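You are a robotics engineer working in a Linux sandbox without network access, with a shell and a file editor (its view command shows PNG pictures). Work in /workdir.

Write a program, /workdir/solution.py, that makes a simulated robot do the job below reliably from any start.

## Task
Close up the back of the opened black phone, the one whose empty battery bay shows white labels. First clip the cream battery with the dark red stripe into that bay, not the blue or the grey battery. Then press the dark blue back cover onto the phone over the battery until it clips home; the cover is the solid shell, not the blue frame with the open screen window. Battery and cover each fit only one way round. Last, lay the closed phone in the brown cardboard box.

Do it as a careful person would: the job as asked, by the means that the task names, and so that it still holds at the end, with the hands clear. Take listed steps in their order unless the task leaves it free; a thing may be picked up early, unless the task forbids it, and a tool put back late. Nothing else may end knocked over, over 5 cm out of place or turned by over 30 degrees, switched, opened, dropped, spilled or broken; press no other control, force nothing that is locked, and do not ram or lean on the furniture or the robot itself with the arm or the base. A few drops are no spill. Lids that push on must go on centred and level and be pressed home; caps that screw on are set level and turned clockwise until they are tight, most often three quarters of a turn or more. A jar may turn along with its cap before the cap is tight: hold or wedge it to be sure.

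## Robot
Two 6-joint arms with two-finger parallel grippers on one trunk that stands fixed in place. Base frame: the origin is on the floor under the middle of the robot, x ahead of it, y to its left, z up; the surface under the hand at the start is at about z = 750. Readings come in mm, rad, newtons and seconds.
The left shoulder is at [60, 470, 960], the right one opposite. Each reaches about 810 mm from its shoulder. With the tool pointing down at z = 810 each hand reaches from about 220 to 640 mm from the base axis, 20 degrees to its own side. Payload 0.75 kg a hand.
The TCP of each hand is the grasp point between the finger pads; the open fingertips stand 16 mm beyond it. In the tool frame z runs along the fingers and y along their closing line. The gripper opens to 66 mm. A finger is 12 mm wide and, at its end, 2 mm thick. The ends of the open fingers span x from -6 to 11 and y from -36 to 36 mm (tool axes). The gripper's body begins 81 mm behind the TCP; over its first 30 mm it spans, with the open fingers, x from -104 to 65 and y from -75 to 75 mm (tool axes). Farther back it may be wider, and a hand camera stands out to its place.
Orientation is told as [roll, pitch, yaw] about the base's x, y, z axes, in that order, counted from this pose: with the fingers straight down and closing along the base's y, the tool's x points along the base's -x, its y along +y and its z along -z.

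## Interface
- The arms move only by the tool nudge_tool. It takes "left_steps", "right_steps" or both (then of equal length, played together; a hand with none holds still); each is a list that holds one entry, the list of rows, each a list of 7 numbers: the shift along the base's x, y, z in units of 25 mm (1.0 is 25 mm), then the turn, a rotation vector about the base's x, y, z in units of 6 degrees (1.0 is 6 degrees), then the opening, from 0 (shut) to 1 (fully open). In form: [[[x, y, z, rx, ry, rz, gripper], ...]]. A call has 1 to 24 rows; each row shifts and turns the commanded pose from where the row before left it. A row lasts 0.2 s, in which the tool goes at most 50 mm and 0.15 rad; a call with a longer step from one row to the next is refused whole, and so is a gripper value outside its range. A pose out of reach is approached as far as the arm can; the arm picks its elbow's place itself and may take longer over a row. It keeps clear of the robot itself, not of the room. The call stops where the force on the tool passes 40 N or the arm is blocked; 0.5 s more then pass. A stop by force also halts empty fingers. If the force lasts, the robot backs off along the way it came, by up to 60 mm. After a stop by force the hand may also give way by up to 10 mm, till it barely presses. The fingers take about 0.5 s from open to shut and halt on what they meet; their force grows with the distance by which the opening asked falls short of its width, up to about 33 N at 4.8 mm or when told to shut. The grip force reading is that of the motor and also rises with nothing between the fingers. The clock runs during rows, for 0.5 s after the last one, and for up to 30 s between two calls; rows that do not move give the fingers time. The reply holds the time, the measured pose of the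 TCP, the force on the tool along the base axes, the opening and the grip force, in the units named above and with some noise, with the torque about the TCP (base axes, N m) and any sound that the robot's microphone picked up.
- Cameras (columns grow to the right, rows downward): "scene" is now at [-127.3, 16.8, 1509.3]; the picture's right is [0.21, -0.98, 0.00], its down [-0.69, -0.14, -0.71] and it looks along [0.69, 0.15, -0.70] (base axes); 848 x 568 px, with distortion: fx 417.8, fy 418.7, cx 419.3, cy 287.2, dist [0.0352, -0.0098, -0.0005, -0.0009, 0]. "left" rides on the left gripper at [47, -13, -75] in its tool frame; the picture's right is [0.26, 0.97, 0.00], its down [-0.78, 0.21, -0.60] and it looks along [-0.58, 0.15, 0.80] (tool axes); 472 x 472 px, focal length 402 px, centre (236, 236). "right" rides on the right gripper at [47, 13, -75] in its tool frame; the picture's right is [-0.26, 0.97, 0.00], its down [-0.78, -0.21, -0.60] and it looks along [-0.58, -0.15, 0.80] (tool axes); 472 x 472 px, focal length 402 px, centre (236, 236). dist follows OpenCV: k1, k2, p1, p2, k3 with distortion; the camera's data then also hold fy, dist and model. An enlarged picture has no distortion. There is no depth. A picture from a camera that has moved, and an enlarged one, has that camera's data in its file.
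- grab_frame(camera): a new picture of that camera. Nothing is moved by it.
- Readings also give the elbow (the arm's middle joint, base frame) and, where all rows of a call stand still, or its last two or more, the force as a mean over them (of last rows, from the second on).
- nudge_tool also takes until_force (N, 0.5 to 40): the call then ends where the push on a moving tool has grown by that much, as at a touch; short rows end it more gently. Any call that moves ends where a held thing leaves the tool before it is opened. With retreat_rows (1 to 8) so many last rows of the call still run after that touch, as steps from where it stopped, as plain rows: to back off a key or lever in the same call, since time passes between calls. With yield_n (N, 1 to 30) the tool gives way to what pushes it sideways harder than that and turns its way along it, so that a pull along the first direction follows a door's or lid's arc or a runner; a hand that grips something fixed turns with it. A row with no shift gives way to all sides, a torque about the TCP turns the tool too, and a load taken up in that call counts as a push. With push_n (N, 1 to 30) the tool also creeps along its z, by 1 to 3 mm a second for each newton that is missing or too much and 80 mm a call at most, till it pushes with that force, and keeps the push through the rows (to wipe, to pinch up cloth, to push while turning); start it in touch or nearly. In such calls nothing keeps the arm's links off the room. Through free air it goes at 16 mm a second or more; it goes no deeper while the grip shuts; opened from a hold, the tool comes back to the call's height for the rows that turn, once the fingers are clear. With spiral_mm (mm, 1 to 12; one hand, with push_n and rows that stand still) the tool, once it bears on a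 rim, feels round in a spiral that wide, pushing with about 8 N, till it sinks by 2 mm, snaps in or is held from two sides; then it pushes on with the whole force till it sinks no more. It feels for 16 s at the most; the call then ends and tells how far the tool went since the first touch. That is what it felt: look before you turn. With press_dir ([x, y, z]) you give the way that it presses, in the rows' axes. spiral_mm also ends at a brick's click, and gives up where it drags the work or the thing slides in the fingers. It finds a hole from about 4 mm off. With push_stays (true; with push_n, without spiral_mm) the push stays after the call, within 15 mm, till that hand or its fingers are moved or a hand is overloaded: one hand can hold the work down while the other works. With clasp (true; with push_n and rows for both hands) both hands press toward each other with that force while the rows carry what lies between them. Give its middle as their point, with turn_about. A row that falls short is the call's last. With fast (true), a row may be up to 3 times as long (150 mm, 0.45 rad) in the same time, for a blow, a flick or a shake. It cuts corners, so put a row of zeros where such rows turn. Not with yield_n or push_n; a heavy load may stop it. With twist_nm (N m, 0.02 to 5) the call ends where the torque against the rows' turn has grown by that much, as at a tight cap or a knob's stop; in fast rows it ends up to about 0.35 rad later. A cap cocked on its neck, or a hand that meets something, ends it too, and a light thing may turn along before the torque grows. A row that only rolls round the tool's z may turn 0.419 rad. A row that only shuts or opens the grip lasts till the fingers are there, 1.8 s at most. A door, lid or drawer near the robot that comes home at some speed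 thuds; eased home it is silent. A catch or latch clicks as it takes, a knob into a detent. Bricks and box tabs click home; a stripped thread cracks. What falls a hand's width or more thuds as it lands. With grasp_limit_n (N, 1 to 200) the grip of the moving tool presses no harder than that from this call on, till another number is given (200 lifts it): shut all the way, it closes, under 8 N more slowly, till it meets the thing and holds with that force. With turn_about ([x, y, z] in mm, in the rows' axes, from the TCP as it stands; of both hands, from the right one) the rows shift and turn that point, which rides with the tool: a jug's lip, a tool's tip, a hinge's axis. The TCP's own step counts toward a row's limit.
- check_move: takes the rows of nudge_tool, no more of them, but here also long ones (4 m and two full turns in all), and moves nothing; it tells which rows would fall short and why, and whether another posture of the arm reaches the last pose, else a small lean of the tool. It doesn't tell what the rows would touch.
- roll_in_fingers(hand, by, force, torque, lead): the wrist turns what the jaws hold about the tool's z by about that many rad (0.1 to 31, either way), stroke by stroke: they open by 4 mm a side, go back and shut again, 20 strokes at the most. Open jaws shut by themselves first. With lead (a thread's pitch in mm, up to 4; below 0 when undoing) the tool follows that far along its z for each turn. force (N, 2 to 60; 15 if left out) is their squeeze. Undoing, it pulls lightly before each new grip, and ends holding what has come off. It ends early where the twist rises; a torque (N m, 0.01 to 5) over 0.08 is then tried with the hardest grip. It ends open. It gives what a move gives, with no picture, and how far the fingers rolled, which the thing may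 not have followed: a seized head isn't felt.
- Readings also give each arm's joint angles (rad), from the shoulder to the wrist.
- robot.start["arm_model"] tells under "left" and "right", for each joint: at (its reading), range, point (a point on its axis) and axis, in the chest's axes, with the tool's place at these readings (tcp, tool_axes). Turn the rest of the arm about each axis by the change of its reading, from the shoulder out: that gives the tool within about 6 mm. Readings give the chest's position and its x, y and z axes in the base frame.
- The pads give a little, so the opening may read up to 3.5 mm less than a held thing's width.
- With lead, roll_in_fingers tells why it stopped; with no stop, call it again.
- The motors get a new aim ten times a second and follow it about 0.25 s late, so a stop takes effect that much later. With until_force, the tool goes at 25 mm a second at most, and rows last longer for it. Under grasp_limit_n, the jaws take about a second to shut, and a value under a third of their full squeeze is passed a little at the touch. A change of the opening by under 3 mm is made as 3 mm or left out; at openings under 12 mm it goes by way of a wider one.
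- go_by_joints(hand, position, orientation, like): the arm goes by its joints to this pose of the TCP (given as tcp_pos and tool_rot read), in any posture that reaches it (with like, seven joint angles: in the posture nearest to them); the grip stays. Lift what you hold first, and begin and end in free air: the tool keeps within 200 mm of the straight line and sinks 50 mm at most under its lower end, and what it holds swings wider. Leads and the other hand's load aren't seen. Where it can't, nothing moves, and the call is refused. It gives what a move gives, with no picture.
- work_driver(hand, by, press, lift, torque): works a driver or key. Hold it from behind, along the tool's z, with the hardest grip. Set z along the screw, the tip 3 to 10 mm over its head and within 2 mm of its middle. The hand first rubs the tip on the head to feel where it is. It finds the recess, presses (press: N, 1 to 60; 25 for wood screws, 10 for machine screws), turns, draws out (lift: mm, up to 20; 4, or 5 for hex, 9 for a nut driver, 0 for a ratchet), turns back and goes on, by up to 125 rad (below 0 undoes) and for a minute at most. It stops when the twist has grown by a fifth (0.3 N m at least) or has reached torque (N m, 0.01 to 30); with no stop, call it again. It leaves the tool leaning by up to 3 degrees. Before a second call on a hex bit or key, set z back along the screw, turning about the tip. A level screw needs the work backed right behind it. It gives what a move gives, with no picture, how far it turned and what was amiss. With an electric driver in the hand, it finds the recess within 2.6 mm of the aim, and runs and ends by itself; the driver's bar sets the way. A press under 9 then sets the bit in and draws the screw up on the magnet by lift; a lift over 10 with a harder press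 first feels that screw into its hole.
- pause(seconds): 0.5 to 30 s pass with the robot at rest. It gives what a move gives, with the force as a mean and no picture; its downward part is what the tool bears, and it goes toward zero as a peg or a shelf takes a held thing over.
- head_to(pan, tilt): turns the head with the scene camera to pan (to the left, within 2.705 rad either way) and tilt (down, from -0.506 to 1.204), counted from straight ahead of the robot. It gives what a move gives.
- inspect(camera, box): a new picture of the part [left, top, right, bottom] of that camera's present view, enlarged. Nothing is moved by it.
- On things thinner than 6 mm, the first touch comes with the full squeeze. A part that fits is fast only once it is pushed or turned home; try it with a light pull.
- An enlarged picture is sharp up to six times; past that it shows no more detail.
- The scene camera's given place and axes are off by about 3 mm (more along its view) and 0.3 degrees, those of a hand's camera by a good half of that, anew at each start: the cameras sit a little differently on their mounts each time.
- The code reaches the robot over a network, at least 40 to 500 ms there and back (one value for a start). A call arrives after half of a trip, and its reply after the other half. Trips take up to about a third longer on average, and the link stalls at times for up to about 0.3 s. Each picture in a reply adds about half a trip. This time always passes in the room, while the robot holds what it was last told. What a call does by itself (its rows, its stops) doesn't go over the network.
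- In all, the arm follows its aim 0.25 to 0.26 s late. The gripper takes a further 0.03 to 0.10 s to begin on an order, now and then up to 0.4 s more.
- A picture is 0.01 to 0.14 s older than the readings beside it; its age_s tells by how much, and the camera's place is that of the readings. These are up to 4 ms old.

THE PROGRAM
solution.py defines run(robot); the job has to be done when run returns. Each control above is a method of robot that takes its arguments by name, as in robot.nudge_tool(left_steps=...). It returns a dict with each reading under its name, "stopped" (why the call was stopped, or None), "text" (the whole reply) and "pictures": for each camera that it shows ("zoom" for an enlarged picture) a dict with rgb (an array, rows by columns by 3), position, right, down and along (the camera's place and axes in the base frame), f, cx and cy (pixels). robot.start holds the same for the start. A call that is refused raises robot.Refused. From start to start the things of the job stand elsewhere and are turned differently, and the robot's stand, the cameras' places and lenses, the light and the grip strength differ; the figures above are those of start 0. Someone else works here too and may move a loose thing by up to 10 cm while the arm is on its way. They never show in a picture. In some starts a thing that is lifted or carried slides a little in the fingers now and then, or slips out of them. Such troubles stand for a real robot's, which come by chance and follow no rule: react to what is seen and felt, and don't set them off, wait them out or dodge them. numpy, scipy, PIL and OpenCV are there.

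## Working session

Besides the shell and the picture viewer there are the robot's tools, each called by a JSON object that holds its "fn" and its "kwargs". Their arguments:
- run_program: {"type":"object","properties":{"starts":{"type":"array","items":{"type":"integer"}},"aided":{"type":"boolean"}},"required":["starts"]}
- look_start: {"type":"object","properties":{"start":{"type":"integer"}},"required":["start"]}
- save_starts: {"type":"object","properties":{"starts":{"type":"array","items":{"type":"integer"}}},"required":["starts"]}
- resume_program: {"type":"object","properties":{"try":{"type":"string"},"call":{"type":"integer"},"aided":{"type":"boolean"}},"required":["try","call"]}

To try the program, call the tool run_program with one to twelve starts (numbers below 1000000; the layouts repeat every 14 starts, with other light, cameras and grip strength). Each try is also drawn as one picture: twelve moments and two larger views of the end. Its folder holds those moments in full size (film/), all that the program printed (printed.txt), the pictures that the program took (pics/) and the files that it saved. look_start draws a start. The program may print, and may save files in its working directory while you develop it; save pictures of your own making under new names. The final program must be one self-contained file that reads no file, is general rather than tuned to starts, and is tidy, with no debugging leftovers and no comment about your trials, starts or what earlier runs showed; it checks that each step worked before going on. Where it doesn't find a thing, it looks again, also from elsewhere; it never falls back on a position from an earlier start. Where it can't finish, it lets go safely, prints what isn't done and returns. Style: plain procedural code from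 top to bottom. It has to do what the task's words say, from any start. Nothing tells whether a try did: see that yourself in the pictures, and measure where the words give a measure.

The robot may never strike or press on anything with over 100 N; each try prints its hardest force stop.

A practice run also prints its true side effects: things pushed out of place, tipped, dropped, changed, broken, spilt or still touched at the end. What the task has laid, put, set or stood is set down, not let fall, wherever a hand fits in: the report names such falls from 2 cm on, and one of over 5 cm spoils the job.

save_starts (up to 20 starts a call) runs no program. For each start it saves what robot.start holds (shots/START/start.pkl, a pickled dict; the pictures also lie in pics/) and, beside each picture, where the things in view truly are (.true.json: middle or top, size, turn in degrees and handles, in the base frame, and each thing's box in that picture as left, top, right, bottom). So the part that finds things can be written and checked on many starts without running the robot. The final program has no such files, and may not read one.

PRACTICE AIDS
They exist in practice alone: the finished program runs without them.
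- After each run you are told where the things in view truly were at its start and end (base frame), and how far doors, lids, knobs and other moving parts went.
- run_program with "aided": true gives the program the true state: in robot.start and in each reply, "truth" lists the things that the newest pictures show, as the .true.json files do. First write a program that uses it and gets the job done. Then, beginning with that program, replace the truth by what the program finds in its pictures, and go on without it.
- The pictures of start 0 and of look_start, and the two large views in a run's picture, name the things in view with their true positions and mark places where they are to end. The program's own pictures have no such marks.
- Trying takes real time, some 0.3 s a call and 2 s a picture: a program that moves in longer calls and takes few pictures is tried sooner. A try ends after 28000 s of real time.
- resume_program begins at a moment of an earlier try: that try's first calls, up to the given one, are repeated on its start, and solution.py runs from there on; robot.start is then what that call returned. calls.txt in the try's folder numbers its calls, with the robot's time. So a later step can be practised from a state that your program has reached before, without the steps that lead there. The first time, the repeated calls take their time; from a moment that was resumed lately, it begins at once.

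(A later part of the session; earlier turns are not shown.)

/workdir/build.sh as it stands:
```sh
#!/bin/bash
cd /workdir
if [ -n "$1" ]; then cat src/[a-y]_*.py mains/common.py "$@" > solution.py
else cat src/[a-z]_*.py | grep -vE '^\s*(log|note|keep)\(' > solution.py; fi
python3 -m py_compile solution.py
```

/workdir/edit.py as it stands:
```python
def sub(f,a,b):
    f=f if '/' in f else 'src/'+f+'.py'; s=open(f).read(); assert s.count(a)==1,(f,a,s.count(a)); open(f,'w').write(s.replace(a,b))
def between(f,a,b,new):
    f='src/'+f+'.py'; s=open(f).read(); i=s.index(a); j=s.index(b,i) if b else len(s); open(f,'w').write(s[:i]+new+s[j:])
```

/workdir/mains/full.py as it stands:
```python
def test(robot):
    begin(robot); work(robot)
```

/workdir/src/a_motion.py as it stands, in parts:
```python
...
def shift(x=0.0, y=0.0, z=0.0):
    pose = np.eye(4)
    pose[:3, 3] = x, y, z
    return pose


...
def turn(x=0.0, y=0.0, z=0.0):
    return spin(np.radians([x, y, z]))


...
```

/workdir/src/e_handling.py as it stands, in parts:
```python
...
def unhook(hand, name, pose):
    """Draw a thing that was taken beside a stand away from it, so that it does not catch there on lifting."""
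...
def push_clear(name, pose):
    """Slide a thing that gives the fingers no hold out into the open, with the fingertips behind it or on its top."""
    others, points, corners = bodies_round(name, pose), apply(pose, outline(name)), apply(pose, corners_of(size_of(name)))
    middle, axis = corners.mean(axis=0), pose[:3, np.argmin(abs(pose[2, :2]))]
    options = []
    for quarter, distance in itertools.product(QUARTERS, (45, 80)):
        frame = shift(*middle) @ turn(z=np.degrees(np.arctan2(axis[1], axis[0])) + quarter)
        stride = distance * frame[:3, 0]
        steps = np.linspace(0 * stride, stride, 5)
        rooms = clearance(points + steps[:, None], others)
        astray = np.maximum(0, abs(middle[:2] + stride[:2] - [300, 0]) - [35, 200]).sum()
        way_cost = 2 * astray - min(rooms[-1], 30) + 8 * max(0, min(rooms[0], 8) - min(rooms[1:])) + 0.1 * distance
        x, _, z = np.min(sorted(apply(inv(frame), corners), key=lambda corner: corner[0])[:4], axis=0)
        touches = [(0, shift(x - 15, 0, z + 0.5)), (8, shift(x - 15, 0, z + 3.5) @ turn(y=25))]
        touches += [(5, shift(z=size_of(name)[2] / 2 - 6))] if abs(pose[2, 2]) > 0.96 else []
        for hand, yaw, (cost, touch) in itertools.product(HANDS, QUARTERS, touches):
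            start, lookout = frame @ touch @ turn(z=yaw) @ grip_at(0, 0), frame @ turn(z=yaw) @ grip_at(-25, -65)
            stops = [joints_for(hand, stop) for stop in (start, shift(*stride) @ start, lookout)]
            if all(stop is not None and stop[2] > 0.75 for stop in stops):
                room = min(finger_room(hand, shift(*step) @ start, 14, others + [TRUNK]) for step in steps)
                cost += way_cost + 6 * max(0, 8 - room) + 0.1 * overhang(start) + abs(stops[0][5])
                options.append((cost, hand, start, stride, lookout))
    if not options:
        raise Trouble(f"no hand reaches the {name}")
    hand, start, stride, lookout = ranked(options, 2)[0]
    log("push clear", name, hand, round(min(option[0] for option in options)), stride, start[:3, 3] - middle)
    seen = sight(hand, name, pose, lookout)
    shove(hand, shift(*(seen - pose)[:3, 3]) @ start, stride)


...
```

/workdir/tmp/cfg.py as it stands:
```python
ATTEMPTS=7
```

{"fn": "run_program", "kwargs": {"starts": [42,45], "aided": true}}

```text
start 42: the program ran to its end; ended at 77 s after 36 calls; force stops 0; side effects: none; picture: runs/047_start42/film.png
truly, at the start (base frame, mm): opened keypad phone middle [353.0, 26.0, 756.0], turned 151.0 degrees; box for repaired phones top [549.0, 42.0, 752.0], turned -176.0 degrees; phone back cover middle [350.0, 150.0, 781.0], turned 90.0 degrees; solder wire spool middle [366.0, 150.0, 763.0], turned 90.0 degrees; cream phone battery middle [350.0, -100.0, 788.0], turned 90.0 degrees; hot air station flex middle [463.0, 118.0, 757.0]; small transformer middle [354.0, -101.0, 767.0], turned 90.0 degrees; grey phone battery middle [495.0, 200.0, 753.0], turned 172.0 degrees; hot air station plug middle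 [460.0, 350.0, 783.0], turned 90.0 degrees; hot air heat knob middle [419.0, -252.0, 808.0], turned to -0.0 degrees (shut -120.0, open 120.0); blue phone battery middle [555.0, 175.0, 753.0], turned -160.0 degrees; box for repaired phones middle [549.0, 42.0, 780.0], turned -176.0 degrees; hot air switch middle [424.0, -295.0, 807.0], turned to 12.0 degrees (shut 12.0, open -12.0); hot air station middle [495.0, -266.0, 817.0], turned -90.0 degrees; charging hub plug middle [460.0, 447.0, 783.0], turned 90.0 degrees; hot air handpiece middle [534.0, -188.0, 795.0], turned -180.0 degrees
truly, at the end (base frame, mm): opened keypad phone middle [353.0, 28.0, 756.0], turned 151.0 degrees; box for repaired phones top [549.0, 42.0, 752.0], turned -176.0 degrees; phone back cover middle [350.0, 150.0, 781.0], turned 90.0 degrees; solder wire spool middle [366.0, 150.0, 763.0], turned 90.0 degrees; cream phone battery middle [350.0, -100.0, 788.0], turned 90.0 degrees; small transformer middle [354.0, -101.0, 767.0], turned 90.0 degrees; hot air station flex middle [463.0, 118.0, 757.0]; box for repaired phones middle [549.0, 42.0, 780.0], turned -176.0 degrees; grey phone battery middle [495.0, 200.0, 753.0], turned 172.0 degrees; green flux lid middle [280.0, 480.0, 771.0], turned 90.0 degrees; blue phone battery middle [555.0, 175.0, 753.0], turned -160.0 degrees; flux jar middle [280.0, 480.0, 762.0], turned 90.0 degrees; hot air station plug middle [460.0, 350.0, 783.0], turned 90.0 degrees; hot air cradle middle [543.0, -188.0, 780.0], turned 90.0 degrees; hot air heat knob middle [419.0, -252.0, 808.0], turned to -0.0 degrees (shut -120.0, open 120.0); hot air handpiece middle [534.0, -188.0, 795.0], turned -180.0 degrees
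truly, parts that move: hot air heat knob turns from -120 (shut) to 120 (open) degrees: -0 at the start, -0 to -0 on the way, -0 at the end; hot air switch turns from 12 (shut) to -12 (open) degrees: 12 at the start, 12 to 12 on the way, 12 at the end

start 45: the program ran to its end; ended at 291 s after 152 calls; force stops 0; side effects: none; picture: runs/047_start45/film.png
truly, at the start (base frame, mm): opened keypad phone middle [313.0, 17.0, 756.0], turned 64.0 degrees; box for repaired phones top [581.0, -29.0, 752.0], turned 102.0 degrees; cream phone battery middle [350.0, -100.0, 788.0], turned 90.0 degrees; small transformer middle [354.0, -101.0, 767.0], turned 90.0 degrees; hot air heat knob middle [419.0, -252.0, 808.0], turned to -0.0 degrees (shut -120.0, open 120.0); hot air switch middle [424.0, -295.0, 807.0], turned to 12.0 degrees (shut 12.0, open -12.0); hot air station middle [495.0, -266.0, 817.0], turned -90.0 degrees; phone back cover middle [350.0, 150.0, 781.0], turned 90.0 degrees; hot air handpiece middle [534.0, -188.0, 795.0], turned -180.0 degrees; solder wire spool middle [366.0, 150.0, 763.0], turned 90.0 degrees; hot air cradle middle [543.0, -188.0, 780.0], turned 90.0 degrees; box for repaired phones middle [581.0, -29.0, 780.0], turned 102.0 degrees; hot air station flex middle [463.0, 118.0, 757.0]; grey phone battery middle [495.0, 200.0, 753.0], turned 172.0 degrees; hot air station plug middle [460.0, 350.0, 783.0], turned 90.0 degrees; blue phone battery middle [555.0, 175.0, 753.0], turned -160.0 degrees
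truly, at the end (base frame, mm): opened keypad phone middle [275.0, -65.0, 756.0], turned 0.0 degrees; box for repaired phones top [581.0, -29.0, 752.0], turned 102.0 degrees; hot air switch middle [424.0, -295.0, 807.0], turned to 12.0 degrees (shut 12.0, open -12.0); hot air heat knob middle [419.0, -252.0, 808.0], turned to -0.0 degrees (shut -120.0, open 120.0); green flux lid middle [280.0, 480.0, 771.0], turned 90.0 degrees; cream phone battery middle [287.0, -195.0, 753.0], turned -1.0 degrees; flux jar middle [280.0, 480.0, 762.0], turned 90.0 degrees; hot air station plug middle [460.0, 350.0, 783.0], turned 90.0 degrees; solder wire spool middle [366.0, 150.0, 763.0], turned 90.0 degrees; hot air station middle [495.0, -266.0, 817.0], turned -90.0 degrees; small transformer middle [354.0, -100.0, 767.0], turned 90.0 degrees; parts tray middle [280.0, 600.0, 759.0], turned 90.0 degrees; grey phone battery middle [495.0, 200.0, 753.0], turned 172.0 degrees; phone back cover middle [293.0, 51.0, 754.0], turned -2.0 degrees; hot air station flex middle [463.0, 118.0, 757.0]; hot air handpiece middle [534.0, -188.0, 795.0], turned -180.0 degrees
truly, parts that move: hot air heat knob turns from -120 (shut) to 120 (open) degrees: -0 at the start, -0 to -0 on the way, -0 at the end; hot air switch turns from 12 (shut) to -12 (open) degrees: 12 at the start, 12 to 12 on the way, 12 at the end
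```

```bash
cd /workdir && cut -c1-200 runs/047_start42/out.txt | tail -32; grep -E "push clear|TRUTH|Trouble|lay out" runs/047_start45/out.txt | cut -c1-170
```

```text
  [0] #9 battery [343.2 -97.  796.1] rpy [-2.  -1.6 -0.2] body:0.91 cap:1.00 stripe:1.00 
  [1] #10 cover [344.8 151.9 787.1] rpy [0.2 0.2 0.2] body:1.00 windows:1.00 
  [2] #11 box [546.1  44.5 810.4] rpy [   0.    -0.2 -175.7] body:0.98 
  [3] #12 phone [347.7  28.2 763.6] rpy [-1.3  0.2 60.6] bay:1.00 body:1.00 label:1.00 plates:1.00 
   lay out phone right [270.  -10.  760.5] rpy [  0.   0. -90.] [ 3.2  0.  10.4]
  [4] #16 phone [355.5  30.3 756.4] rpy [-5.7 -0.2 66.2] bay:1.00 body:1.00 label:1.00 plates:1.00 
  [5] #20 phone [352.9  32.3 758. ] rpy [-0.2  0.2 60.5] bay:0.84 body:1.00 label:1.00 plates:1.00 
  [6] #22 phone [353.3  32.5 757.8] rpy [-0.2  0.2 60.5] bay:0.84 body:0.99 label:1.00 plates:1.00 
  [7] #24 phone [352.9  32.3 757.8] rpy [-0.2  0.2 60.4] bay:0.98 body:0.98 label:1.00 plates:1.00 
   miss [-1.8  0.6 -2.9]
  [8] #28 phone [353.   32.2 758. ] rpy [-0.2  0.2 60.4] bay:0.98 body:1.00 label:1.00 plates:1.00 
  [9] #30 phone [353.1  32.3 757.9] rpy [-0.2  0.2 60.4] bay:0.96 body:1.00 label:1.00 plates:1.00 
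  [10] #32 phone [353.   32.3 757.8] rpy [-0.2  0.2 60.4] bay:0.91 body:0.99 label:1.00 plates:1.00 
   miss [-0.1  0.8 -1.3]
  [11] #35 phone [352.3  33.9 772.6] rpy [ 0.   0.2 60.3] bay:0.93 body:1.00 label:1.00 plates:1.00 
   # 36 77.3 stopped in row 1 (right hand): the held thing left the tool; the commanded pose is now the measured one ['stopped in row 1 (right hand): the held thing left the tool; the commanded pose i
CRASH n lay_out
    set_down(choice[0], place)
    ~~~~~~~~^^^^^^^^^^^^^^^^^^
  File "solution.py", line 1061, in set_down
    carry(hand, before(hand, tool, 18))
    ~~~~~^^^^^^^^^^^^^^^^^^^^^^^^^^^^^^
  File "solution.py", line 1033, in carry
    follow(hand, [moved_to(hand, angles, forward(hand, angles)[0][:3, 3] + [0, 0, lift]) for angles, lift in stops])
    ~~~~~~^^^^^^^^^^^^^^^^^^^^^^^^^^^^^^^^^^^^^^^^^^^^^^^^^^^^^^^^^^^^^^^^^^^^^^^^^^^^^^^^^^^^^^^^^^^^^^^^^^^^^^^^^^
  File "solution.py", line 253, in follow
    play(hand, rows_between(hand, commands) + still_rows(hand, 1))
    ~~~~^^^^^^^^^^^^^^^^^^^^^^^^^^^^^^^^^^^^^^^^^^^^^^^^^^^^^^^^^^
  File "solution.py", line 199, in play
    raise Trouble(f"the {hand} arm was stopped: {stopped}")
<run_path>.Trouble: the right arm was stopped: stopped in row 1 (right hand): the held thing left the tool; the commanded pose is now the measured one

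   lay out phone right [270.  -30.  760.5] rpy [  0.   0. -90.] [-3.2  0.  10.4]
   lay out cover left [244.  90. 757.] rpy [  0.   0. -90.] [ 3.2  0.  11.4]
   TRUTH phone[273, -35, 756] yaw -90 tilt 1 battery[350, -100, 788] yaw 0 tilt 0 cover[248, 89, 754] yaw -91 tilt 0
   push clear cover left 25 [45.  -0.1  0. ] [-3.2  0.  13.9]
   TRUTH phone[273, -37, 756] yaw -92 tilt 1 battery[350, -100, 788] yaw 0 tilt 0 cover[289, 82, 754] yaw -91 tilt 0
   push clear cover left 0 [ -0.1 -45.    0. ] [ 0.1 71.4 11.7]
   TRUTH phone[272, -72, 756] yaw -91 tilt 1 battery[350, -100, 788] yaw 0 tilt 0 cover[292, 44, 754] yaw -91 tilt 0
   lay out battery right [ 244. -150.  755.] rpy [  0.   0. -90.] [ 3.2  0.  13.6]
   TRUTH phone[272, -72, 756] yaw -91 tilt 1 battery[246, -156, 753] yaw -91 tilt 0 cover[292, 44, 754] yaw -91 tilt 0
   push clear battery right -5 [45.  -1.1  0. ] [-3.2  0.1 12.9]
   TRUTH phone[275, -65, 756] yaw -90 tilt 1 battery[288, -153, 753] yaw -91 tilt 0 cover[293, 51, 754] yaw -92 tilt 0
   push clear battery right -20 [ -1. -45.   0.] [ 0.1  3.2 12.9]
   TRUTH phone[275, -65, 756] yaw -90 tilt 1 battery[287, -195, 753] yaw -91 tilt 0 cover[293, 51, 754] yaw -92 tilt 0
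   TRUTH phone[275, -65, 756] yaw -90 tilt 1 battery[287, -195, 753] yaw -91 tilt 0 cover[293, 51, 754] yaw -92 tilt 0
```

```bash
cd /workdir && cat > /tmp/e.py <<'E'
from edit import *
sub('e_handling','''        touches = [(0, shift(x - 15, 0, z + 0.5)), (8, shift(x - 15, 0, z + 3.5) @ turn(y=25))]
        touches += [(5, shift(''','''        touches = [(5, shift(x - 15, 0, z + 0.5)), (13, shift(x - 15, 0, z + 3.5) @ turn(y=25))]
        touches += [(0, shift(''')
E
PYTHONPATH=. python3 /tmp/e.py
echo "ATTEMPTS=6" > tmp/cfg.py; ./build.sh mains/full.py tmp/cfg.py; python3 mock.py 3 | cut -c1-200
```

```text
3  172 elbow 0.91 laying right [ -19  0 -47 -177] 15 [0.801, 1.057, 0.906, -0.4, 0.742, -2.371] | !! Done.
```

{"fn": "run_program", "kwargs": {"starts": [42,47,49,50,53,55,57,58], "aided": true}}

```text
start 42: the program ran to its end; ended at 475 s after 260 calls; force stops 0; side effects: none; picture: runs/048_start42/film.png
truly, at the start (base frame, mm): opened keypad phone middle [353.0, 26.0, 756.0], turned 151.0 degrees; box for repaired phones top [549.0, 42.0, 752.0], turned -176.0 degrees; phone back cover middle [350.0, 150.0, 781.0], turned 90.0 degrees; solder wire spool middle [366.0, 150.0, 763.0], turned 90.0 degrees; cream phone battery middle [350.0, -100.0, 788.0], turned 90.0 degrees; hot air station flex middle [463.0, 118.0, 757.0]; small transformer middle [354.0, -101.0, 767.0], turned 90.0 degrees; grey phone battery middle [495.0, 200.0, 753.0], turned 172.0 degrees; hot air station plug middle [460.0, 350.0, 783.0], turned 90.0 degrees; hot air heat knob middle [419.0, -252.0, 808.0], turned to -0.0 degrees (shut -120.0, open 120.0); blue phone battery middle [555.0, 175.0, 753.0], turned -160.0 degrees; box for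 repaired phones middle [549.0, 42.0, 780.0], turned -176.0 degrees; hot air switch middle [424.0, -295.0, 807.0], turned to 12.0 degrees (shut 12.0, open -12.0); hot air station middle [495.0, -266.0, 817.0], turned -90.0 degrees; charging hub plug middle [460.0, 447.0, 783.0], turned 90.0 degrees; hot air handpiece middle [534.0, -188.0, 795.0], turned -180.0 degrees
truly, at the end (base frame, mm): opened keypad phone middle [539.0, 37.0, 759.0], turned -99.0 degrees; box for repaired phones top [548.0, 42.0, 752.0], turned -176.0 degrees; hot air switch middle [424.0, -295.0, 807.0], turned to 12.0 degrees (shut 12.0, open -12.0); hot air heat knob middle [419.0, -252.0, 808.0], turned to -0.0 degrees (shut -120.0, open 120.0); green flux lid middle [280.0, 480.0, 771.0], turned 90.0 degrees; flux jar middle [280.0, 480.0, 762.0], turned 90.0 degrees; hot air station plug middle [460.0, 350.0, 783.0], turned 90.0 degrees; solder wire spool middle [366.0, 150.0, 763.0], turned 90.0 degrees; hot air station middle [495.0, -266.0, 817.0], turned -90.0 degrees; charging hub plug middle [460.0, 447.0, 783.0], turned 90.0 degrees; small transformer middle [355.0, -100.0, 767.0], turned 90.0 degrees; grey phone battery middle [495.0, 200.0, 753.0], turned 172.0 degrees; parts tray middle [280.0, 600.0, 759.0], turned 90.0 degrees; hot air station flex middle [463.0, 118.0, 757.0]; hot air handpiece middle [534.0, -188.0, 795.0], turned -180.0 degrees; hot air cradle middle [543.0, -188.0, 780.0], turned 90.0 degrees
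truly, parts that move: hot air heat knob turns from -120 (shut) to 120 (open) degrees: -0 at the start, -0 to -0 on the way, -0 at the end; hot air switch turns from 12 (shut) to -12 (open) degrees: 12 at the start, 12 to 12 on the way, 12 at the end

start 47: the program ran to its end; ended at 317 s after 209 calls; force stops 0; side effects: none; picture: runs/048_start47/film.png
truly, at the start (base frame, mm): opened keypad phone middle [358.0, -4.0, 756.0], turned 58.0 degrees; box for repaired phones top [532.0, -66.0, 752.0], turned 85.0 degrees; phone back cover middle [350.0, 100.0, 781.0], turned 90.0 degrees; solder wire spool middle [366.0, 100.0, 763.0], turned 90.0 degrees; cream phone battery middle [350.0, -150.0, 788.0], turned 90.0 degrees; hot air station flex middle [463.0, 68.0, 757.0]; small transformer middle [354.0, -151.0, 767.0], turned 90.0 degrees; hot air station plug middle [460.0, 300.0, 783.0], turned 90.0 degrees; grey phone battery middle [495.0, 150.0, 753.0], turned 172.0 degrees; hot air heat knob middle [419.0, -302.0, 808.0], turned to -0.0 degrees (shut -120.0, open 120.0); hot air switch middle [424.0, -345.0, 807.0], turned to 12.0 degrees (shut 12.0, open -12.0); blue phone battery middle [555.0, 125.0, 753.0], turned -160.0 degrees; hot air station middle [495.0, -316.0, 817.0], turned -90.0 degrees; charging hub plug middle [460.0, 397.0, 783.0], turned 90.0 degrees; hot air handpiece middle [534.0, -238.0, 795.0], turned -180.0 degrees; box for repaired phones middle [532.0, -66.0, 780.0], turned 85.0 degrees
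truly, at the end (base frame, mm): opened keypad phone middle [542.0, -77.0, 759.0], turned 88.0 degrees; box for repaired phones top [531.0, -67.0, 752.0], turned 85.0 degrees; green flux lid middle [280.0, 430.0, 771.0], turned 90.0 degrees; flux jar middle [280.0, 430.0, 762.0], turned 90.0 degrees; hot air heat knob middle [419.0, -302.0, 808.0], turned to -0.0 degrees (shut -120.0, open 120.0); hot air switch middle [424.0, -345.0, 807.0], turned to 12.0 degrees (shut 12.0, open -12.0); hot air station plug middle [460.0, 300.0, 783.0], turned 90.0 degrees; charging hub plug middle [460.0, 397.0, 783.0], turned 90.0 degrees; hot air station middle [495.0, -316.0, 817.0], turned -90.0 degrees; small transformer middle [354.0, -150.0, 767.0], turned 90.0 degrees; parts tray middle [280.0, 550.0, 759.0], turned 90.0 degrees; black phone charger middle [460.0, 494.0, 792.0], turned 90.0 degrees; solder wire spool middle [366.0, 100.0, 763.0], turned 90.0 degrees; hot air handpiece middle [534.0, -238.0, 795.0], turned -180.0 degrees; hot air cradle middle [543.0, -238.0, 780.0], turned 90.0 degrees; grey phone battery middle [495.0, 150.0, 753.0], turned 172.0 degrees
truly, parts that move: hot air heat knob turns from -120 (shut) to 120 (open) degrees: -0 at the start, -0 to -0 on the way, -0 at the end; hot air switch turns from 12 (shut) to -12 (open) degrees: 12 at the start, 12 to 12 on the way, 12 at the end

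start 49: the program ran to its end; ended at 347 s after 197 calls; force stops 0; side effects: none; picture: runs/048_start49/film.png
truly, at the start (base frame, mm): opened keypad phone middle [319.0, 0.0, 756.0], turned -130.0 degrees; box for repaired phones top [554.0, 12.0, 752.0], turned -3.0 degrees; phone back cover middle [350.0, 150.0, 781.0], turned 90.0 degrees; solder wire spool middle [366.0, 150.0, 763.0], turned 90.0 degrees; hot air station flex middle [463.0, 118.0, 757.0]; grey phone battery middle [495.0, 200.0, 753.0], turned 172.0 degrees; cream phone battery middle [350.0, -100.0, 788.0], turned 90.0 degrees; small transformer middle [354.0, -101.0, 767.0], turned 90.0 degrees; hot air station plug middle [460.0, 350.0, 783.0], turned 90.0 degrees; blue phone battery middle [555.0, 175.0, 753.0], turned -160.0 degrees; box for repaired phones middle [554.0, 12.0, 780.0], turned -3.0 degrees; hot air heat knob middle [419.0, -252.0, 808.0], turned to -0.0 degrees (shut -120.0, open 120.0); hot air switch middle [424.0, -295.0, 807.0], turned to 12.0 degrees (shut 12.0, open -12.0); hot air station middle [495.0, -266.0, 817.0], turned -90.0 degrees; charging hub plug middle [460.0, 447.0, 783.0], turned 90.0 degrees; cream socket adaptor middle [689.0, 233.0, 841.0], turned 80.0 degrees
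truly, at the end (base frame, mm): opened keypad phone middle [547.0, 7.0, 759.0], turned -100.0 degrees; box for repaired phones top [554.0, 12.0, 752.0], turned -3.0 degrees; hot air switch middle [424.0, -295.0, 807.0], turned to 12.0 degrees (shut 12.0, open -12.0); hot air heat knob middle [419.0, -252.0, 808.0], turned to -0.0 degrees (shut -120.0, open 120.0); green flux lid middle [280.0, 480.0, 771.0], turned 90.0 degrees; flux jar middle [280.0, 480.0, 762.0], turned 90.0 degrees; hot air station plug middle [460.0, 350.0, 783.0], turned 90.0 degrees; solder wire spool middle [366.0, 150.0, 763.0], turned 90.0 degrees; hot air station middle [495.0, -266.0, 817.0], turned -90.0 degrees; charging hub plug middle [460.0, 447.0, 783.0], turned 90.0 degrees; small transformer middle [355.0, -100.0, 767.0], turned 90.0 degrees; parts tray middle [280.0, 600.0, 759.0], turned 90.0 degrees; grey phone battery middle [495.0, 200.0, 753.0], turned 172.0 degrees; hot air station flex middle [463.0, 118.0, 757.0]; hot air handpiece middle [534.0, -188.0, 795.0], turned -180.0 degrees; hot air cradle middle [543.0, -188.0, 780.0], turned 90.0 degrees
truly, parts that move: hot air heat knob turns from -120 (shut) to 120 (open) degrees: -0 at the start, -0 to -0 on the way, -0 at the end; hot air switch turns from 12 (shut) to -12 (open) degrees: 12 at the start, 12 to 12 on the way, 12 at the end

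start 50: the program ran to its end; ended at 334 s after 198 calls; force stops 0; side effects: none; picture: runs/048_start50/film.png
truly, at the start (base frame, mm): opened keypad phone middle [268.0, -12.0, 756.0], turned 107.0 degrees; box for repaired phones top [574.0, -39.0, 752.0], turned 174.0 degrees; cream phone battery middle [350.0, -150.0, 788.0], turned 90.0 degrees; phone back cover middle [350.0, 100.0, 781.0], turned 90.0 degrees; small transformer middle [354.0, -151.0, 767.0], turned 90.0 degrees; solder wire spool middle [366.0, 100.0, 763.0], turned 90.0 degrees; hot air heat knob middle [419.0, -302.0, 808.0], turned to -0.0 degrees (shut -120.0, open 120.0); hot air station flex middle [463.0, 68.0, 757.0]; hot air switch middle [424.0, -345.0, 807.0], turned to 12.0 degrees (shut 12.0, open -12.0); hot air station middle [495.0, -316.0, 817.0], turned -90.0 degrees; grey phone battery middle [495.0, 150.0, 753.0], turned 172.0 degrees; hot air station plug middle [460.0, 300.0, 783.0], turned 90.0 degrees; hot air handpiece middle [534.0, -238.0, 795.0], turned -180.0 degrees; blue phone battery middle [555.0, 125.0, 753.0], turned -160.0 degrees; hot air cradle middle [543.0, -238.0, 780.0], turned 90.0 degrees; box for repaired phones middle [574.0, -39.0, 780.0], turned 174.0 degrees
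truly, at the end (base frame, mm): opened keypad phone middle [565.0, -29.0, 759.0], turned 97.0 degrees; box for repaired phones top [572.0, -40.0, 752.0], turned 174.0 degrees; green flux lid middle [280.0, 430.0, 771.0], turned 90.0 degrees; flux jar middle [280.0, 430.0, 762.0], turned 90.0 degrees; hot air heat knob middle [419.0, -302.0, 808.0], turned to -0.0 degrees (shut -120.0, open 120.0); hot air switch middle [424.0, -345.0, 807.0], turned to 12.0 degrees (shut 12.0, open -12.0); hot air station plug middle [460.0, 300.0, 783.0], turned 90.0 degrees; charging hub plug middle [460.0, 397.0, 783.0], turned 90.0 degrees; hot air station middle [495.0, -316.0, 817.0], turned -90.0 degrees; small transformer middle [354.0, -150.0, 767.0], turned 90.0 degrees; parts tray middle [280.0, 550.0, 759.0], turned 90.0 degrees; black phone charger middle [460.0, 494.0, 792.0], turned 90.0 degrees; solder wire spool middle [366.0, 100.0, 763.0], turned 90.0 degrees; hot air handpiece middle [534.0, -238.0, 795.0], turned -180.0 degrees; grey phone battery middle [495.0, 150.0, 753.0], turned 172.0 degrees; hot air cradle middle [543.0, -238.0, 780.0], turned 90.0 degrees
truly, parts that move: hot air heat knob turns from -120 (shut) to 120 (open) degrees: -0 at the start, -0 to -0 on the way, -0 at the end; hot air switch turns from 12 (shut) to -12 (open) degrees: 12 at the start, 12 to 12 on the way, 12 at the end

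start 53: the program ran to its end; ended at 301 s after 203 calls; force stops 0; side effects: none; picture: runs/048_start53/film.png
truly, at the start (base frame, mm): opened keypad phone middle [358.0, -21.0, 756.0], turned 92.0 degrees; box for repaired phones top [593.0, -57.0, 758.0], turned -21.0 degrees; cream phone battery middle [400.0, -150.0, 788.0], turned 90.0 degrees; hot air heat knob middle [469.0, -302.0, 808.0], turned to -0.0 degrees (shut -120.0, open 120.0); phone back cover middle [400.0, 100.0, 781.0], turned 90.0 degrees; small transformer middle [404.0, -151.0, 767.0], turned 90.0 degrees; hot air switch middle [474.0, -345.0, 807.0], turned to 12.0 degrees (shut 12.0, open -12.0); solder wire spool middle [416.0, 100.0, 763.0], turned 90.0 degrees; hot air station middle [545.0, -316.0, 817.0], turned -90.0 degrees; hot air handpiece middle [584.0, -238.0, 795.0], turned -180.0 degrees; hot air station flex middle [513.0, 67.0, 758.0]; hot air station plug middle [510.0, 300.0, 783.0], turned 90.0 degrees; hot air cradle middle [593.0, -238.0, 780.0], turned 90.0 degrees; grey phone battery middle [545.0, 150.0, 753.0], turned 172.0 degrees; box for repaired phones middle [594.0, -57.0, 785.0], turned -21.0 degrees; blue phone battery middle [605.0, 125.0, 753.0], turned -160.0 degrees
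truly, at the end (base frame, mm): opened keypad phone middle [576.0, -59.0, 762.0], turned -23.0 degrees; box for repaired phones top [590.0, -58.0, 755.0], turned -21.0 degrees; green flux lid middle [330.0, 430.0, 771.0], turned 90.0 degrees; flux jar middle [330.0, 430.0, 762.0], turned 90.0 degrees; hot air heat knob middle [469.0, -302.0, 808.0], turned to -0.0 degrees (shut -120.0, open 120.0); hot air switch middle [474.0, -345.0, 807.0], turned to 12.0 degrees (shut 12.0, open -12.0); small transformer middle [405.0, -150.0, 767.0], turned 90.0 degrees; hot air station plug middle [510.0, 300.0, 783.0], turned 90.0 degrees; parts tray middle [330.0, 550.0, 759.0], turned 90.0 degrees; charging hub plug middle [510.0, 397.0, 783.0], turned 90.0 degrees; hot air station middle [545.0, -316.0, 817.0], turned -90.0 degrees; solder wire spool middle [416.0, 100.0, 763.0], turned 90.0 degrees; black phone charger middle [510.0, 494.0, 792.0], turned 90.0 degrees; hot air handpiece middle [585.0, -239.0, 794.0], turned -179.0 degrees; grey phone battery middle [545.0, 150.0, 753.0], turned 172.0 degrees; hot air cradle middle [593.0, -238.0, 780.0], turned 90.0 degrees
truly, parts that move: hot air heat knob turns from -120 (shut) to 120 (open) degrees: -0 at the start, -0 to -0 on the way, -0 at the end; hot air switch turns from 12 (shut) to -12 (open) degrees: 12 at the start, 12 to 12 on the way, 12 at the end

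start 55: the program ran to its end; ended at 439 s after 273 calls; force stops 0; side effects: none; picture: runs/048_start55/film.png
truly, at the start (base frame, mm): opened keypad phone middle [330.0, 14.0, 756.0], turned 89.0 degrees; box for repaired phones top [505.0, 11.0, 757.0], turned -87.0 degrees; cream phone battery middle [350.0, -50.0, 788.0], turned 90.0 degrees; small transformer middle [354.0, -51.0, 767.0], turned 90.0 degrees; hot air heat knob middle [419.0, -202.0, 808.0], turned to -0.0 degrees (shut -120.0, open 120.0); box for repaired phones middle [506.0, 11.0, 785.0], turned -87.0 degrees; hot air switch middle [424.0, -245.0, 807.0], turned to 12.0 degrees (shut 12.0, open -12.0); hot air station middle [495.0, -216.0, 817.0], turned -90.0 degrees; phone back cover middle [350.0, 200.0, 781.0], turned 90.0 degrees; hot air handpiece middle [534.0, -138.0, 795.0], turned -180.0 degrees; solder wire spool middle [366.0, 200.0, 763.0], turned 90.0 degrees; hot air cradle middle [543.0, -138.0, 780.0], turned 90.0 degrees; hot air station flex middle [465.0, 167.0, 760.0]; hot air station plug middle [460.0, 400.0, 783.0], turned 90.0 degrees; grey phone battery middle [495.0, 250.0, 753.0], turned 172.0 degrees; blue phone battery middle [555.0, 225.0, 753.0], turned -160.0 degrees
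truly, at the end (base frame, mm): opened keypad phone middle [500.0, 22.0, 763.0], turned -86.0 degrees; box for repaired phones top [506.0, 9.0, 757.0], turned -86.0 degrees; hot air switch middle [424.0, -245.0, 807.0], turned to 12.0 degrees (shut 12.0, open -12.0); solder wire spool middle [366.0, 200.0, 763.0], turned 90.0 degrees; hot air heat knob middle [419.0, -202.0, 808.0], turned to -0.0 degrees (shut -120.0, open 120.0); hot air station plug middle [460.0, 400.0, 783.0], turned 90.0 degrees; green flux lid middle [280.0, 530.0, 771.0], turned 90.0 degrees; flux jar middle [280.0, 530.0, 762.0], turned 90.0 degrees; hot air station middle [495.0, -216.0, 817.0], turned -90.0 degrees; charging hub plug middle [460.0, 497.0, 783.0], turned 90.0 degrees; grey phone battery middle [495.0, 250.0, 753.0], turned 172.0 degrees; hot air station flex middle [466.0, 166.0, 760.0]; small transformer middle [354.0, -50.0, 767.0], turned 90.0 degrees; black phone charger middle [460.0, 594.0, 792.0], turned 90.0 degrees; blue phone battery middle [555.0, 225.0, 753.0], turned -160.0 degrees; parts tray middle [280.0, 650.0, 759.0], turned 90.0 degrees
truly, parts that move: hot air heat knob turns from -120 (shut) to 120 (open) degrees: -0 at the start, -0 to -0 on the way, -0 at the end; hot air switch turns from 12 (shut) to -12 (open) degrees: 12 at the start, 12 to 12 on the way, 12 at the end

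start 57: the program ran to its end; ended at 355 s after 210 calls; force stops 0; side effects: none; picture: runs/048_start57/film.png
truly, at the start (base frame, mm): opened keypad phone middle [285.0, 116.0, 756.0], turned 105.0 degrees; box for repaired phones top [615.0, 85.0, 752.0], turned 90.0 degrees; cream phone battery middle [400.0, -50.0, 788.0], turned 90.0 degrees; small transformer middle [405.0, -50.0, 767.0], turned 90.0 degrees; hot air heat knob middle [469.0, -202.0, 808.0], turned to -0.0 degrees (shut -120.0, open 120.0); hot air switch middle [474.0, -245.0, 807.0], turned to 12.0 degrees (shut 12.0, open -12.0); hot air station middle [545.0, -216.0, 817.0], turned -90.0 degrees; phone back cover middle [400.0, 200.0, 781.0], turned 90.0 degrees; hot air station plug middle [510.0, 400.0, 783.0], turned 90.0 degrees; hot air handpiece middle [584.0, -138.0, 795.0], turned -180.0 degrees; solder wire spool middle [415.0, 200.0, 763.0], turned 90.0 degrees; hot air cradle middle [593.0, -138.0, 780.0], turned 90.0 degrees; charging hub plug middle [510.0, 497.0, 783.0], turned 90.0 degrees; green flux lid middle [330.0, 530.0, 771.0], turned 90.0 degrees; grey phone battery middle [545.0, 250.0, 753.0], turned 172.0 degrees; hot air station flex middle [513.0, 168.0, 757.0]
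truly, at the end (base frame, mm): opened keypad phone middle [619.0, 106.0, 759.0], turned -90.0 degrees; box for repaired phones top [614.0, 86.0, 752.0], turned 90.0 degrees; hot air switch middle [474.0, -245.0, 807.0], turned to 12.0 degrees (shut 12.0, open -12.0); solder wire spool middle [416.0, 200.0, 763.0], turned 90.0 degrees; green flux lid middle [330.0, 530.0, 771.0], turned 90.0 degrees; hot air heat knob middle [469.0, -202.0, 808.0], turned to -0.0 degrees (shut -120.0, open 120.0); flux jar middle [330.0, 530.0, 762.0], turned 90.0 degrees; hot air station plug middle [510.0, 400.0, 783.0], turned 90.0 degrees; hot air station middle [545.0, -216.0, 817.0], turned -90.0 degrees; small transformer middle [405.0, -50.0, 767.0], turned 90.0 degrees; grey phone battery middle [545.0, 250.0, 753.0], turned 172.0 degrees; hot air station flex middle [513.0, 168.0, 757.0]; parts tray middle [330.0, 650.0, 759.0], turned 90.0 degrees; blue phone battery middle [605.0, 225.0, 753.0], turned -160.0 degrees; hot air handpiece middle [584.0, -138.0, 795.0], turned -180.0 degrees; hot air cradle middle [593.0, -138.0, 780.0], turned 90.0 degrees
truly, parts that move: hot air heat knob turns from -120 (shut) to 120 (open) degrees: -0 at the start, -0 to -0 on the way, -0 at the end; hot air switch turns from 12 (shut) to -12 (open) degrees: 12 at the start, 12 to 12 on the way, 12 at the end; tweezer leg turns from 0 (shut) to 3 (open) degrees: -0 at the start, -0 to -0 on the way, -0 at the end

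start 58: the program ran to its end; ended at 321 s after 190 calls; force stops 0; side effects: none; picture: runs/048_start58/film.png
truly, at the start (base frame, mm): opened keypad phone middle [311.0, -18.0, 756.0], turned 81.0 degrees; box for repaired phones top [557.0, -44.0, 752.0], turned -10.0 degrees; cream phone battery middle [350.0, -100.0, 788.0], turned 90.0 degrees; phone back cover middle [350.0, 150.0, 781.0], turned 90.0 degrees; small transformer middle [354.0, -101.0, 767.0], turned 90.0 degrees; hot air heat knob middle [419.0, -252.0, 808.0], turned to -0.0 degrees (shut -120.0, open 120.0); solder wire spool middle [366.0, 150.0, 763.0], turned 90.0 degrees; hot air switch middle [424.0, -295.0, 807.0], turned to 12.0 degrees (shut 12.0, open -12.0); hot air station middle [495.0, -266.0, 817.0], turned -90.0 degrees; hot air station flex middle [463.0, 118.0, 757.0]; hot air handpiece middle [534.0, -188.0, 795.0], turned -180.0 degrees; grey phone battery middle [495.0, 200.0, 753.0], turned 172.0 degrees; hot air station plug middle [460.0, 350.0, 783.0], turned 90.0 degrees; hot air cradle middle [543.0, -188.0, 780.0], turned 90.0 degrees; box for repaired phones middle [557.0, -44.0, 780.0], turned -10.0 degrees; blue phone battery middle [555.0, 175.0, 753.0], turned -160.0 degrees
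truly, at the end (base frame, mm): opened keypad phone middle [549.0, -39.0, 759.0], turned 91.0 degrees; box for repaired phones top [557.0, -44.0, 752.0], turned -10.0 degrees; hot air switch middle [424.0, -295.0, 807.0], turned to 12.0 degrees (shut 12.0, open -12.0); green flux lid middle [280.0, 480.0, 771.0], turned 90.0 degrees; hot air heat knob middle [419.0, -252.0, 808.0], turned to -0.0 degrees (shut -120.0, open 120.0); flux jar middle [280.0, 480.0, 762.0], turned 90.0 degrees; hot air station plug middle [460.0, 350.0, 783.0], turned 90.0 degrees; solder wire spool middle [366.0, 150.0, 763.0], turned 90.0 degrees; hot air station middle [495.0, -266.0, 817.0], turned -90.0 degrees; small transformer middle [354.0, -100.0, 767.0], turned 90.0 degrees; parts tray middle [280.0, 600.0, 759.0], turned 90.0 degrees; grey phone battery middle [495.0, 200.0, 753.0], turned 172.0 degrees; hot air station flex middle [463.0, 118.0, 757.0]; hot air handpiece middle [534.0, -188.0, 795.0], turned -180.0 degrees; hot air cradle middle [543.0, -188.0, 780.0], turned 90.0 degrees; blue phone battery middle [555.0, 175.0, 753.0], turned -160.0 degrees
truly, parts that move: hot air heat knob turns from -120 (shut) to 120 (open) degrees: -0 at the start, -0 to -0 on the way, -0 at the end; hot air switch turns from 12 (shut) to -12 (open) degrees: 12 at the start, 12 to 12 on the way, 12 at the end
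```

```bash
cd /workdir; python3 sum.py 048 14 | cut -c1-170; ./build.sh; cp solution.py tmp/final_ctx8a.py; wc solution.py
```

```text
== 048_start42 260 475.0 s nu reach: 0 troubles: 1 DONE
 SEAT battery [2.6 -5 7.9] [-0.4 -1.1 -3.2] true [1 -4 8] y-3 t1
! #94 the battery did not clip in
 TRUTH phone[278, -12, 756] y-91 t1 cover[350, 150, 781] y0 t0 battery[263, -179, 753] y-62 t0
 SEAT battery [0.3 -0 1] [0.2 -3.3 -0.2] true [-0 0 2] y0 t1
 SEAT cover [-2.4 0] true [-0 1 2] y-0 t1
 SEAT cover [-0.5 0.1] true [-0 0 2] y-0 t1
 lies [7.6 8.6 -44] [-0.7 0.1 -12.7]
== 048_start47 209 316.5 s nu reach: 0 troubles: 1 DONE
! #28 right STOP SLIP
 TRUTH phone[339, -10, 756] y-55 t1 cover[350, 100, 781] y0 t0 battery[350, -150, 788] y0 t0
 SEAT battery [0.2 -0.3 1] [0.7 -3 0.6] true [-0 0 2] y1 t1
 SEAT cover [1.4 -0.1] true [0 0 2] y0 t1
 SEAT cover [1.3 0.1] true [0 0 2] y0 t1
 lies [9.7 2.1 -42.7] [-0.7 -1.1 93.9]
== 048_start49 197 346.5 s nu reach: 0 troubles: 0 DONE
 SEAT battery [0.3 -0.2 1.7] [1.3 -3.4 -0.5] true [0 0 2] y0 t1
 SEAT cover [-2 0.2] true [0 1 2] y-1 t1
 SEAT cover [-0.1 0.2] true [0 0 2] y-1 t1
 lies [-11.3 -3.5 -43.7] [-1.2 0.8 173.2]
== 048_start50 198 334.2 s nu reach: 0 troubles: 0 DONE
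 SEAT battery [0.3 -0.3 1.2] [0.9 -2.9 -0.5] true [0 0 2] y0 t1
 SEAT cover [-1.4 -0.3] true [0 0 2] y0 t1
 SEAT cover [0.5 -0.3] true [-1 -0 2] y0 t1
 lies [-14 3.9 -47.1] [-0.5 -1.1 12.6]
== 048_start53 203 300.9 s nu reach: 0 troubles: 0 DONE
 SEAT battery [-0.3 0.2 0.9] [0.5 -3.3 0.2] true [0 0 2] y1 t1
 SEAT cover [-0.4 -0.3] true [1 -0 2] y-0 t1
 SEAT cover [1.5 -0.2] true [-1 0 2] y-0 t1
 BYSTANDER box for repaired phones # 200 [594 -57 785 -21] -> [591 -58 783 -21]
 lies [-14.9 -4.2 -49.1] [2.2 -0.2 -91.5]
== 048_start55 273 439.2 s nu reach: 0 troubles: 1 DONE
 SEAT battery [-2.2 0.2 3.9] [0.7 4.1 -0.2] true [-3 1 5] y-0 t7
! #107 the battery did not clip in
 TRUTH phone[278, 1, 756] y-89 t1 battery[273, -163, 753] y-60 t0 cover[350, 200, 781] y0 t0
 SEAT battery [-0.5 -0.4 0.6] [0.7 -3 -0.2] true [-0 -0 2] y-0 t1
 SEAT cover [0.6 -0.1] true [0 1 2] y-0 t1
 SEAT cover [0.5 -0.1] true [0 -0 2] y-0 t1
 BYSTANDER box for repaired phones # 261 [506 11 785 -87] -> [503 12 783 -88]
 BYSTANDER box for repaired phones # 263 [503 12 783 -88] -> [506 10 783 -87]
 lies [-15.7 -1.1 -42.3] [2.5 3.9 -88.7]
== 048_start57 210 355.0 s nu reach: 0 troubles: 1 DONE
 SEAT battery [-0 -0.4 0.6] [0.2 -3.1 0.3] true [-0 0 2] y1 t1
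 SEAT cover [-2.4 0.2] true [-0 1 2] y-0 t1
 SEAT cover [-0.5 0.2] true [0 0 2] y-1 t1
! #167 left STOP SLIP
 TRUTH phone[291, -30, 756] y-92 t1 battery[291, -51, 758] y-92 t1 cover[291, -29, 759] y-92 t1
 lies [16.4 1.5 -35.7] [-0.5 2.2 88.3]
== 048_start58 190 321.1 s nu reach: 0 troubles: 0 DONE
 SEAT battery [-0.3 -0.4 0.9] [-0.1 -2.8 -0.7] true [0 0 2] y0 t1
 SEAT cover [-0.6 -0] true [0 0 2] y-1 t1
 SEAT cover [-0.6 0.1] true [0 0 2] y-1 t1
 lies [9.2 -10.4 -48.9] [-0.8 -1.2 -170.6]
 1518  9539 71627 solution.py
```

```bash
cd /workdir && for s in 42 55; do echo == $s; grep -m1 -B17 "SEAT battery" runs/048_start$s/out.txt | cut -c1-125; n=$(grep -m1 "KEPT battery_tucked" runs/048_start$s/out.txt | awk '{print $4}'); awk -v n=$n '$1>=n-13 && $1<=n' runs/048_start$s/trace.txt | cut -c1-90; done; for d in runs/048*; do grep -E "off plan|battery_tucked|cover_tucked" $d/out.txt | sed -E 's/ *off plan (\[[^]]*\]).*/\1/' | tr -s ' ' | tr '\n' ' ' | sed -E 's/KEPT (b|c)[a-z_]* call [0-9]* /\1\n/g' | sed "s#^#${d:14} #" ; done | cut -c1-100
```

```text
== 42
   miss [ 1.  -1.5 -0.6]
  [20] #65 battery [351.9 -90.2 804.5] rpy [-0.1 -2.2  1.3] body:0.93 cap:1.00 stripe:1.00 
  [21] #67 battery [265.9 -45.4 795.9] rpy [ -8.9 -14.1 -90.5] body:1.00 cap:1.00 stripe:1.00 
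  [22] #68 phone [272.1 -10.3 756. ] rpy [ -0.    0.  -91.2] body:1.00 
   moved [-0.2  0.1 -0. ] rpy [-0.  -0.  -0.1]
  [23] #70 battery [267.1 -40.  782.3] rpy [ -9.6 -10.7 -91.3] body:1.00 cap:1.00 stripe:1.00 
  [24] #71 plain phone [271.4 -10.9 755.3] rpy [  0.   0. -91.] body:1.00 
   moved [ 0.4 -0.1 -0.6] rpy [ 0. -0.  0.]
  [25] #73 battery [268.6 -36.  775.1] rpy [ -9.6 -10.7 -91.3] body:0.98 cap:1.00 stripe:1.00 
  [26] #74 plain phone [271.  -11.1 755.3] rpy [  0.1   0.1 -91. ] body:1.00 
   moved [ 0.7 -0.5 -0.5] rpy [ 0.1 -0.   0. ]
   off plan [ 2.1 -1.  -0.3] rpy [-0.1 -0.1 -0.1][-10.9 -20.2   4.3]
   off plan [-0.8  0.6 -0.5] rpy [ 0.1 -0.1  0.2][-11.7 -22.6   3.3]
   off plan [-1.7 -1.2 -0.5] rpy [-0.1 -0.   0.1][-10.  -21.1   2.4]
KEPT battery_tucked call 79
  [27] #81 battery [275.  -29.  764.5] rpy [ -0.1  -1.  -93.9] body:1.00 cap:1.00 stripe:1.00 
  [28] #81 plain phone [280.4  -4.5 756.9] rpy [  0.3   0.1 -90.7] body:1.00 
   SEAT battery [ 2.6 -5.   7.9] rpy [-0.4 -1.1 -3.2] true [ 1. -4.  8.] yaw -3 tilt 1
66 r n21 q[1.127, 0.85, 1.119, 1.473] p[268, -35, 806] F[-10, -22, 3] o33.0 
69 r n4 q[1.11, 0.857, 1.143, 1.401] p[270, -30, 794] F[0, 2, 5] o33.0 
72 r n3 q[1.11, 0.888, 1.11, 1.407] p[271, -26, 786] F[-7, -16, 3] o33.0 
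75 r n5 q[1.108, 0.913, 1.098, 1.403] p[271, -26, 776] F[-11, -20, 4] o33.0 
76 r n3 q[1.103, 0.934, 1.059, 1.419] p[277, -23, 775] F[-12, -23, 3] o33.0 
77 r n3 q[1.108, 0.949, 1.028, 1.433] p[275, -18, 775] F[-10, -21, 2] o33.0 
78 r n2 q[1.108, 0.949, 1.028, 1.431] p[275, -17, 775] F[-1, -3, 4] o44.8 
79 r n4 q[1.11, 0.916, 1.016, 1.478] p[276, -16, 797] F[-1, -3, -9] o44.8 
== 55
   miss [ 0.2 -2.3  0.5]
  [26] #78 battery [350.9 -46.5 808.3] rpy [ 0.6 -3.3 -0.1] body:0.74 cap:0.88 stripe:1.00 
  [27] #80 battery [270.5 -36.3 798.5] rpy [ -8.7 -13.7 -90.4] body:0.98 cap:1.00 stripe:1.00 
  [28] #81 phone [277.5  -0.2 759.6] rpy [  0.1   0.1 -90.8] body:1.00 
   moved [-0.1 -0.   0.2] rpy [-0.  0.  0.]
  [29] #83 battery [273.7 -28.2 787.9] rpy [ -8.8 -10.9 -91. ] body:1.00 cap:1.00 stripe:1.00 
  [30] #84 plain phone [277.2  -0.4 759.5] rpy [  0.1   0.1 -90.8] body:1.00 
   moved [-0.1 -0.  -0.1] rpy [-0. -0.  0.]
  [31] #86 battery [273.4 -25.6 777.8] rpy [ -9.7 -10.8 -90.9] body:1.00 cap:1.00 stripe:1.00 
  [32] #87 plain phone [276.9  -0.7 759.7] rpy [  0.1   0.1 -90.8] body:1.00 
   moved [0.4 0.1 0.1] rpy [ 0.  0. -0.]
   off plan [ 0.9 -0.5  0.4] rpy [-0.  -0.1 -0.1][-10.5 -17.6   4.6]
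   off plan [-2.   0.1 -0.6] rpy [-0.   0.2 -0. ][-15.6 -25.    3. ]
   off plan [-1.7  0.7  4.6] rpy [ 0.2  0.3 -0. ][-11.1 -22.    6.1]
KEPT battery_tucked call 92
  [33] #94 battery [281.3 -19.  763. ] rpy [  1.1   3.6 -89. ] body:1.00 cap:1.00 stripe:0.91 
  [34] #94 plain phone [280.7   0.7 759.1] rpy [  0.4  -0.5 -88.8] body:1.00 
   SEAT battery [-2.2  0.2  3.9] rpy [ 0.7  4.1 -0.2] true [-3.  1.  5.] yaw -0 tilt 7
79 r n20 q[1.094, 0.89, 1.037, 1.517] p[272, -25, 808] F[-12, -25, 1] o32.9 
82 r n4 q[1.084, 0.909, 1.026, 1.475] p[276, -18, 798] F[-8, -15, 3] o32.9 
85 r n4 q[1.079, 0.946, 0.998, 1.478] p[276, -15, 788] F[-13, -22, 3] o32.9 
88 r n5 q[1.077, 0.972, 0.974, 1.478] p[277, -13, 779] F[-10, -18, 5] o32.9 
89 r n3 q[1.072, 0.99, 0.944, 1.487] p[282, -11, 778] F[-16, -25, 3] o32.9 
90 r n8 q[1.073, 1.004, 0.899, 1.515] p[284, -6, 783] F[-11, -22, 6] o32.9 
91 r n2 q[1.075, 1.007, 0.899, 1.517] p[283, -6, 781] F[-7, -15, 6] o44.9 
92 r n5 q[1.075, 0.981, 0.874, 1.569] p[283, -5, 803] F[-1, -1, -8] o44.9 
42 [ 2.1 -1. -0.3] [-0.8 0.6 -0.5] [-1.7 -1.2 -0.5] b
42 [ 1.5 -1.1 -0.3] [ 0.3 -0. -1.1] [1.1 1. 0.2] b
42 [-2.4 0. 0.1] [ 0.1 1.1 -0.3] [ 1.2 0.1 -0.6] [ 1.1 0.8 -0.3] c
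47 [-2. 1.4 -0.7] [-1.9 0.3 0.3] [-1.4 1.3 0.9] b
47 [-1.2 0.4 0.2] [-0.3 0.8 -1. ] [-0.7 -0.2 -0.4] [ 0.5 0.5 -0.3] c
49 [ 0.1 1.4 -1.1] [-0.8 2. 0.3] [0.3 3.2 0.6] b
49 [0.1 0.7 0.4] [-1.8 0.9 -1.2] [-0.5 1.4 -0.6] [-2.1 1.5 -1.3] c
50 [-0.4 -0.3 -0.8] [-0.6 0.4 -1. ] [-0. 0.7 0.6] b
50 [-1.6 0.2 0.1] [ 0.3 0.3 -0.6] [ 0.2 1. -0.6] [ 0.2 0.3 -0.7] c
53 [ 0.9 -0.2 0.1] [ 0.4 -1.5 -0.1] [-0.4 1.3 -0.1] b
53 [-1.1 -0.6 0.2] [-0.3 0.1 -0.6] [ 0.3 -0.4 -0.8] [ 0.3 -0.5 -1. ] c
55 [ 0.9 -0.5 0.4] [-2. 0.1 -0.6] [-1.7 0.7 4.6] b
55 [-1.3 0.9 0.1] [-1.2 1. -0.2] [-1.3 1.3 -0.2] b
55 [-0.3 -0.5 -0.1] [ 0.3 -0.1 0.2] [ 0. -1.5 -0.3] [-0.4 -0.1 -0. ] c
57 [ 0.1 -0.2 -0.3] [-0.2 0.3 -0.8] [-0.4 -0.1 0.2] b
57 [-1.2 1.2 0.8] [-1. 1.6 -0.7] [ 1.4 0.1 -0.6] [ 1.1 1. -0.6] c
58 [ 0.2 -0.2 -0.1] [-0.2 -0.3 -0.3] [ 0.7 0.5 -0.2] b
58 [-0.3 -1.2 -0.3] [-0.6 -0.2 -0.6] [ 0.3 -0.4 0.1] [ 0.3 0.8 -0.6] c
```

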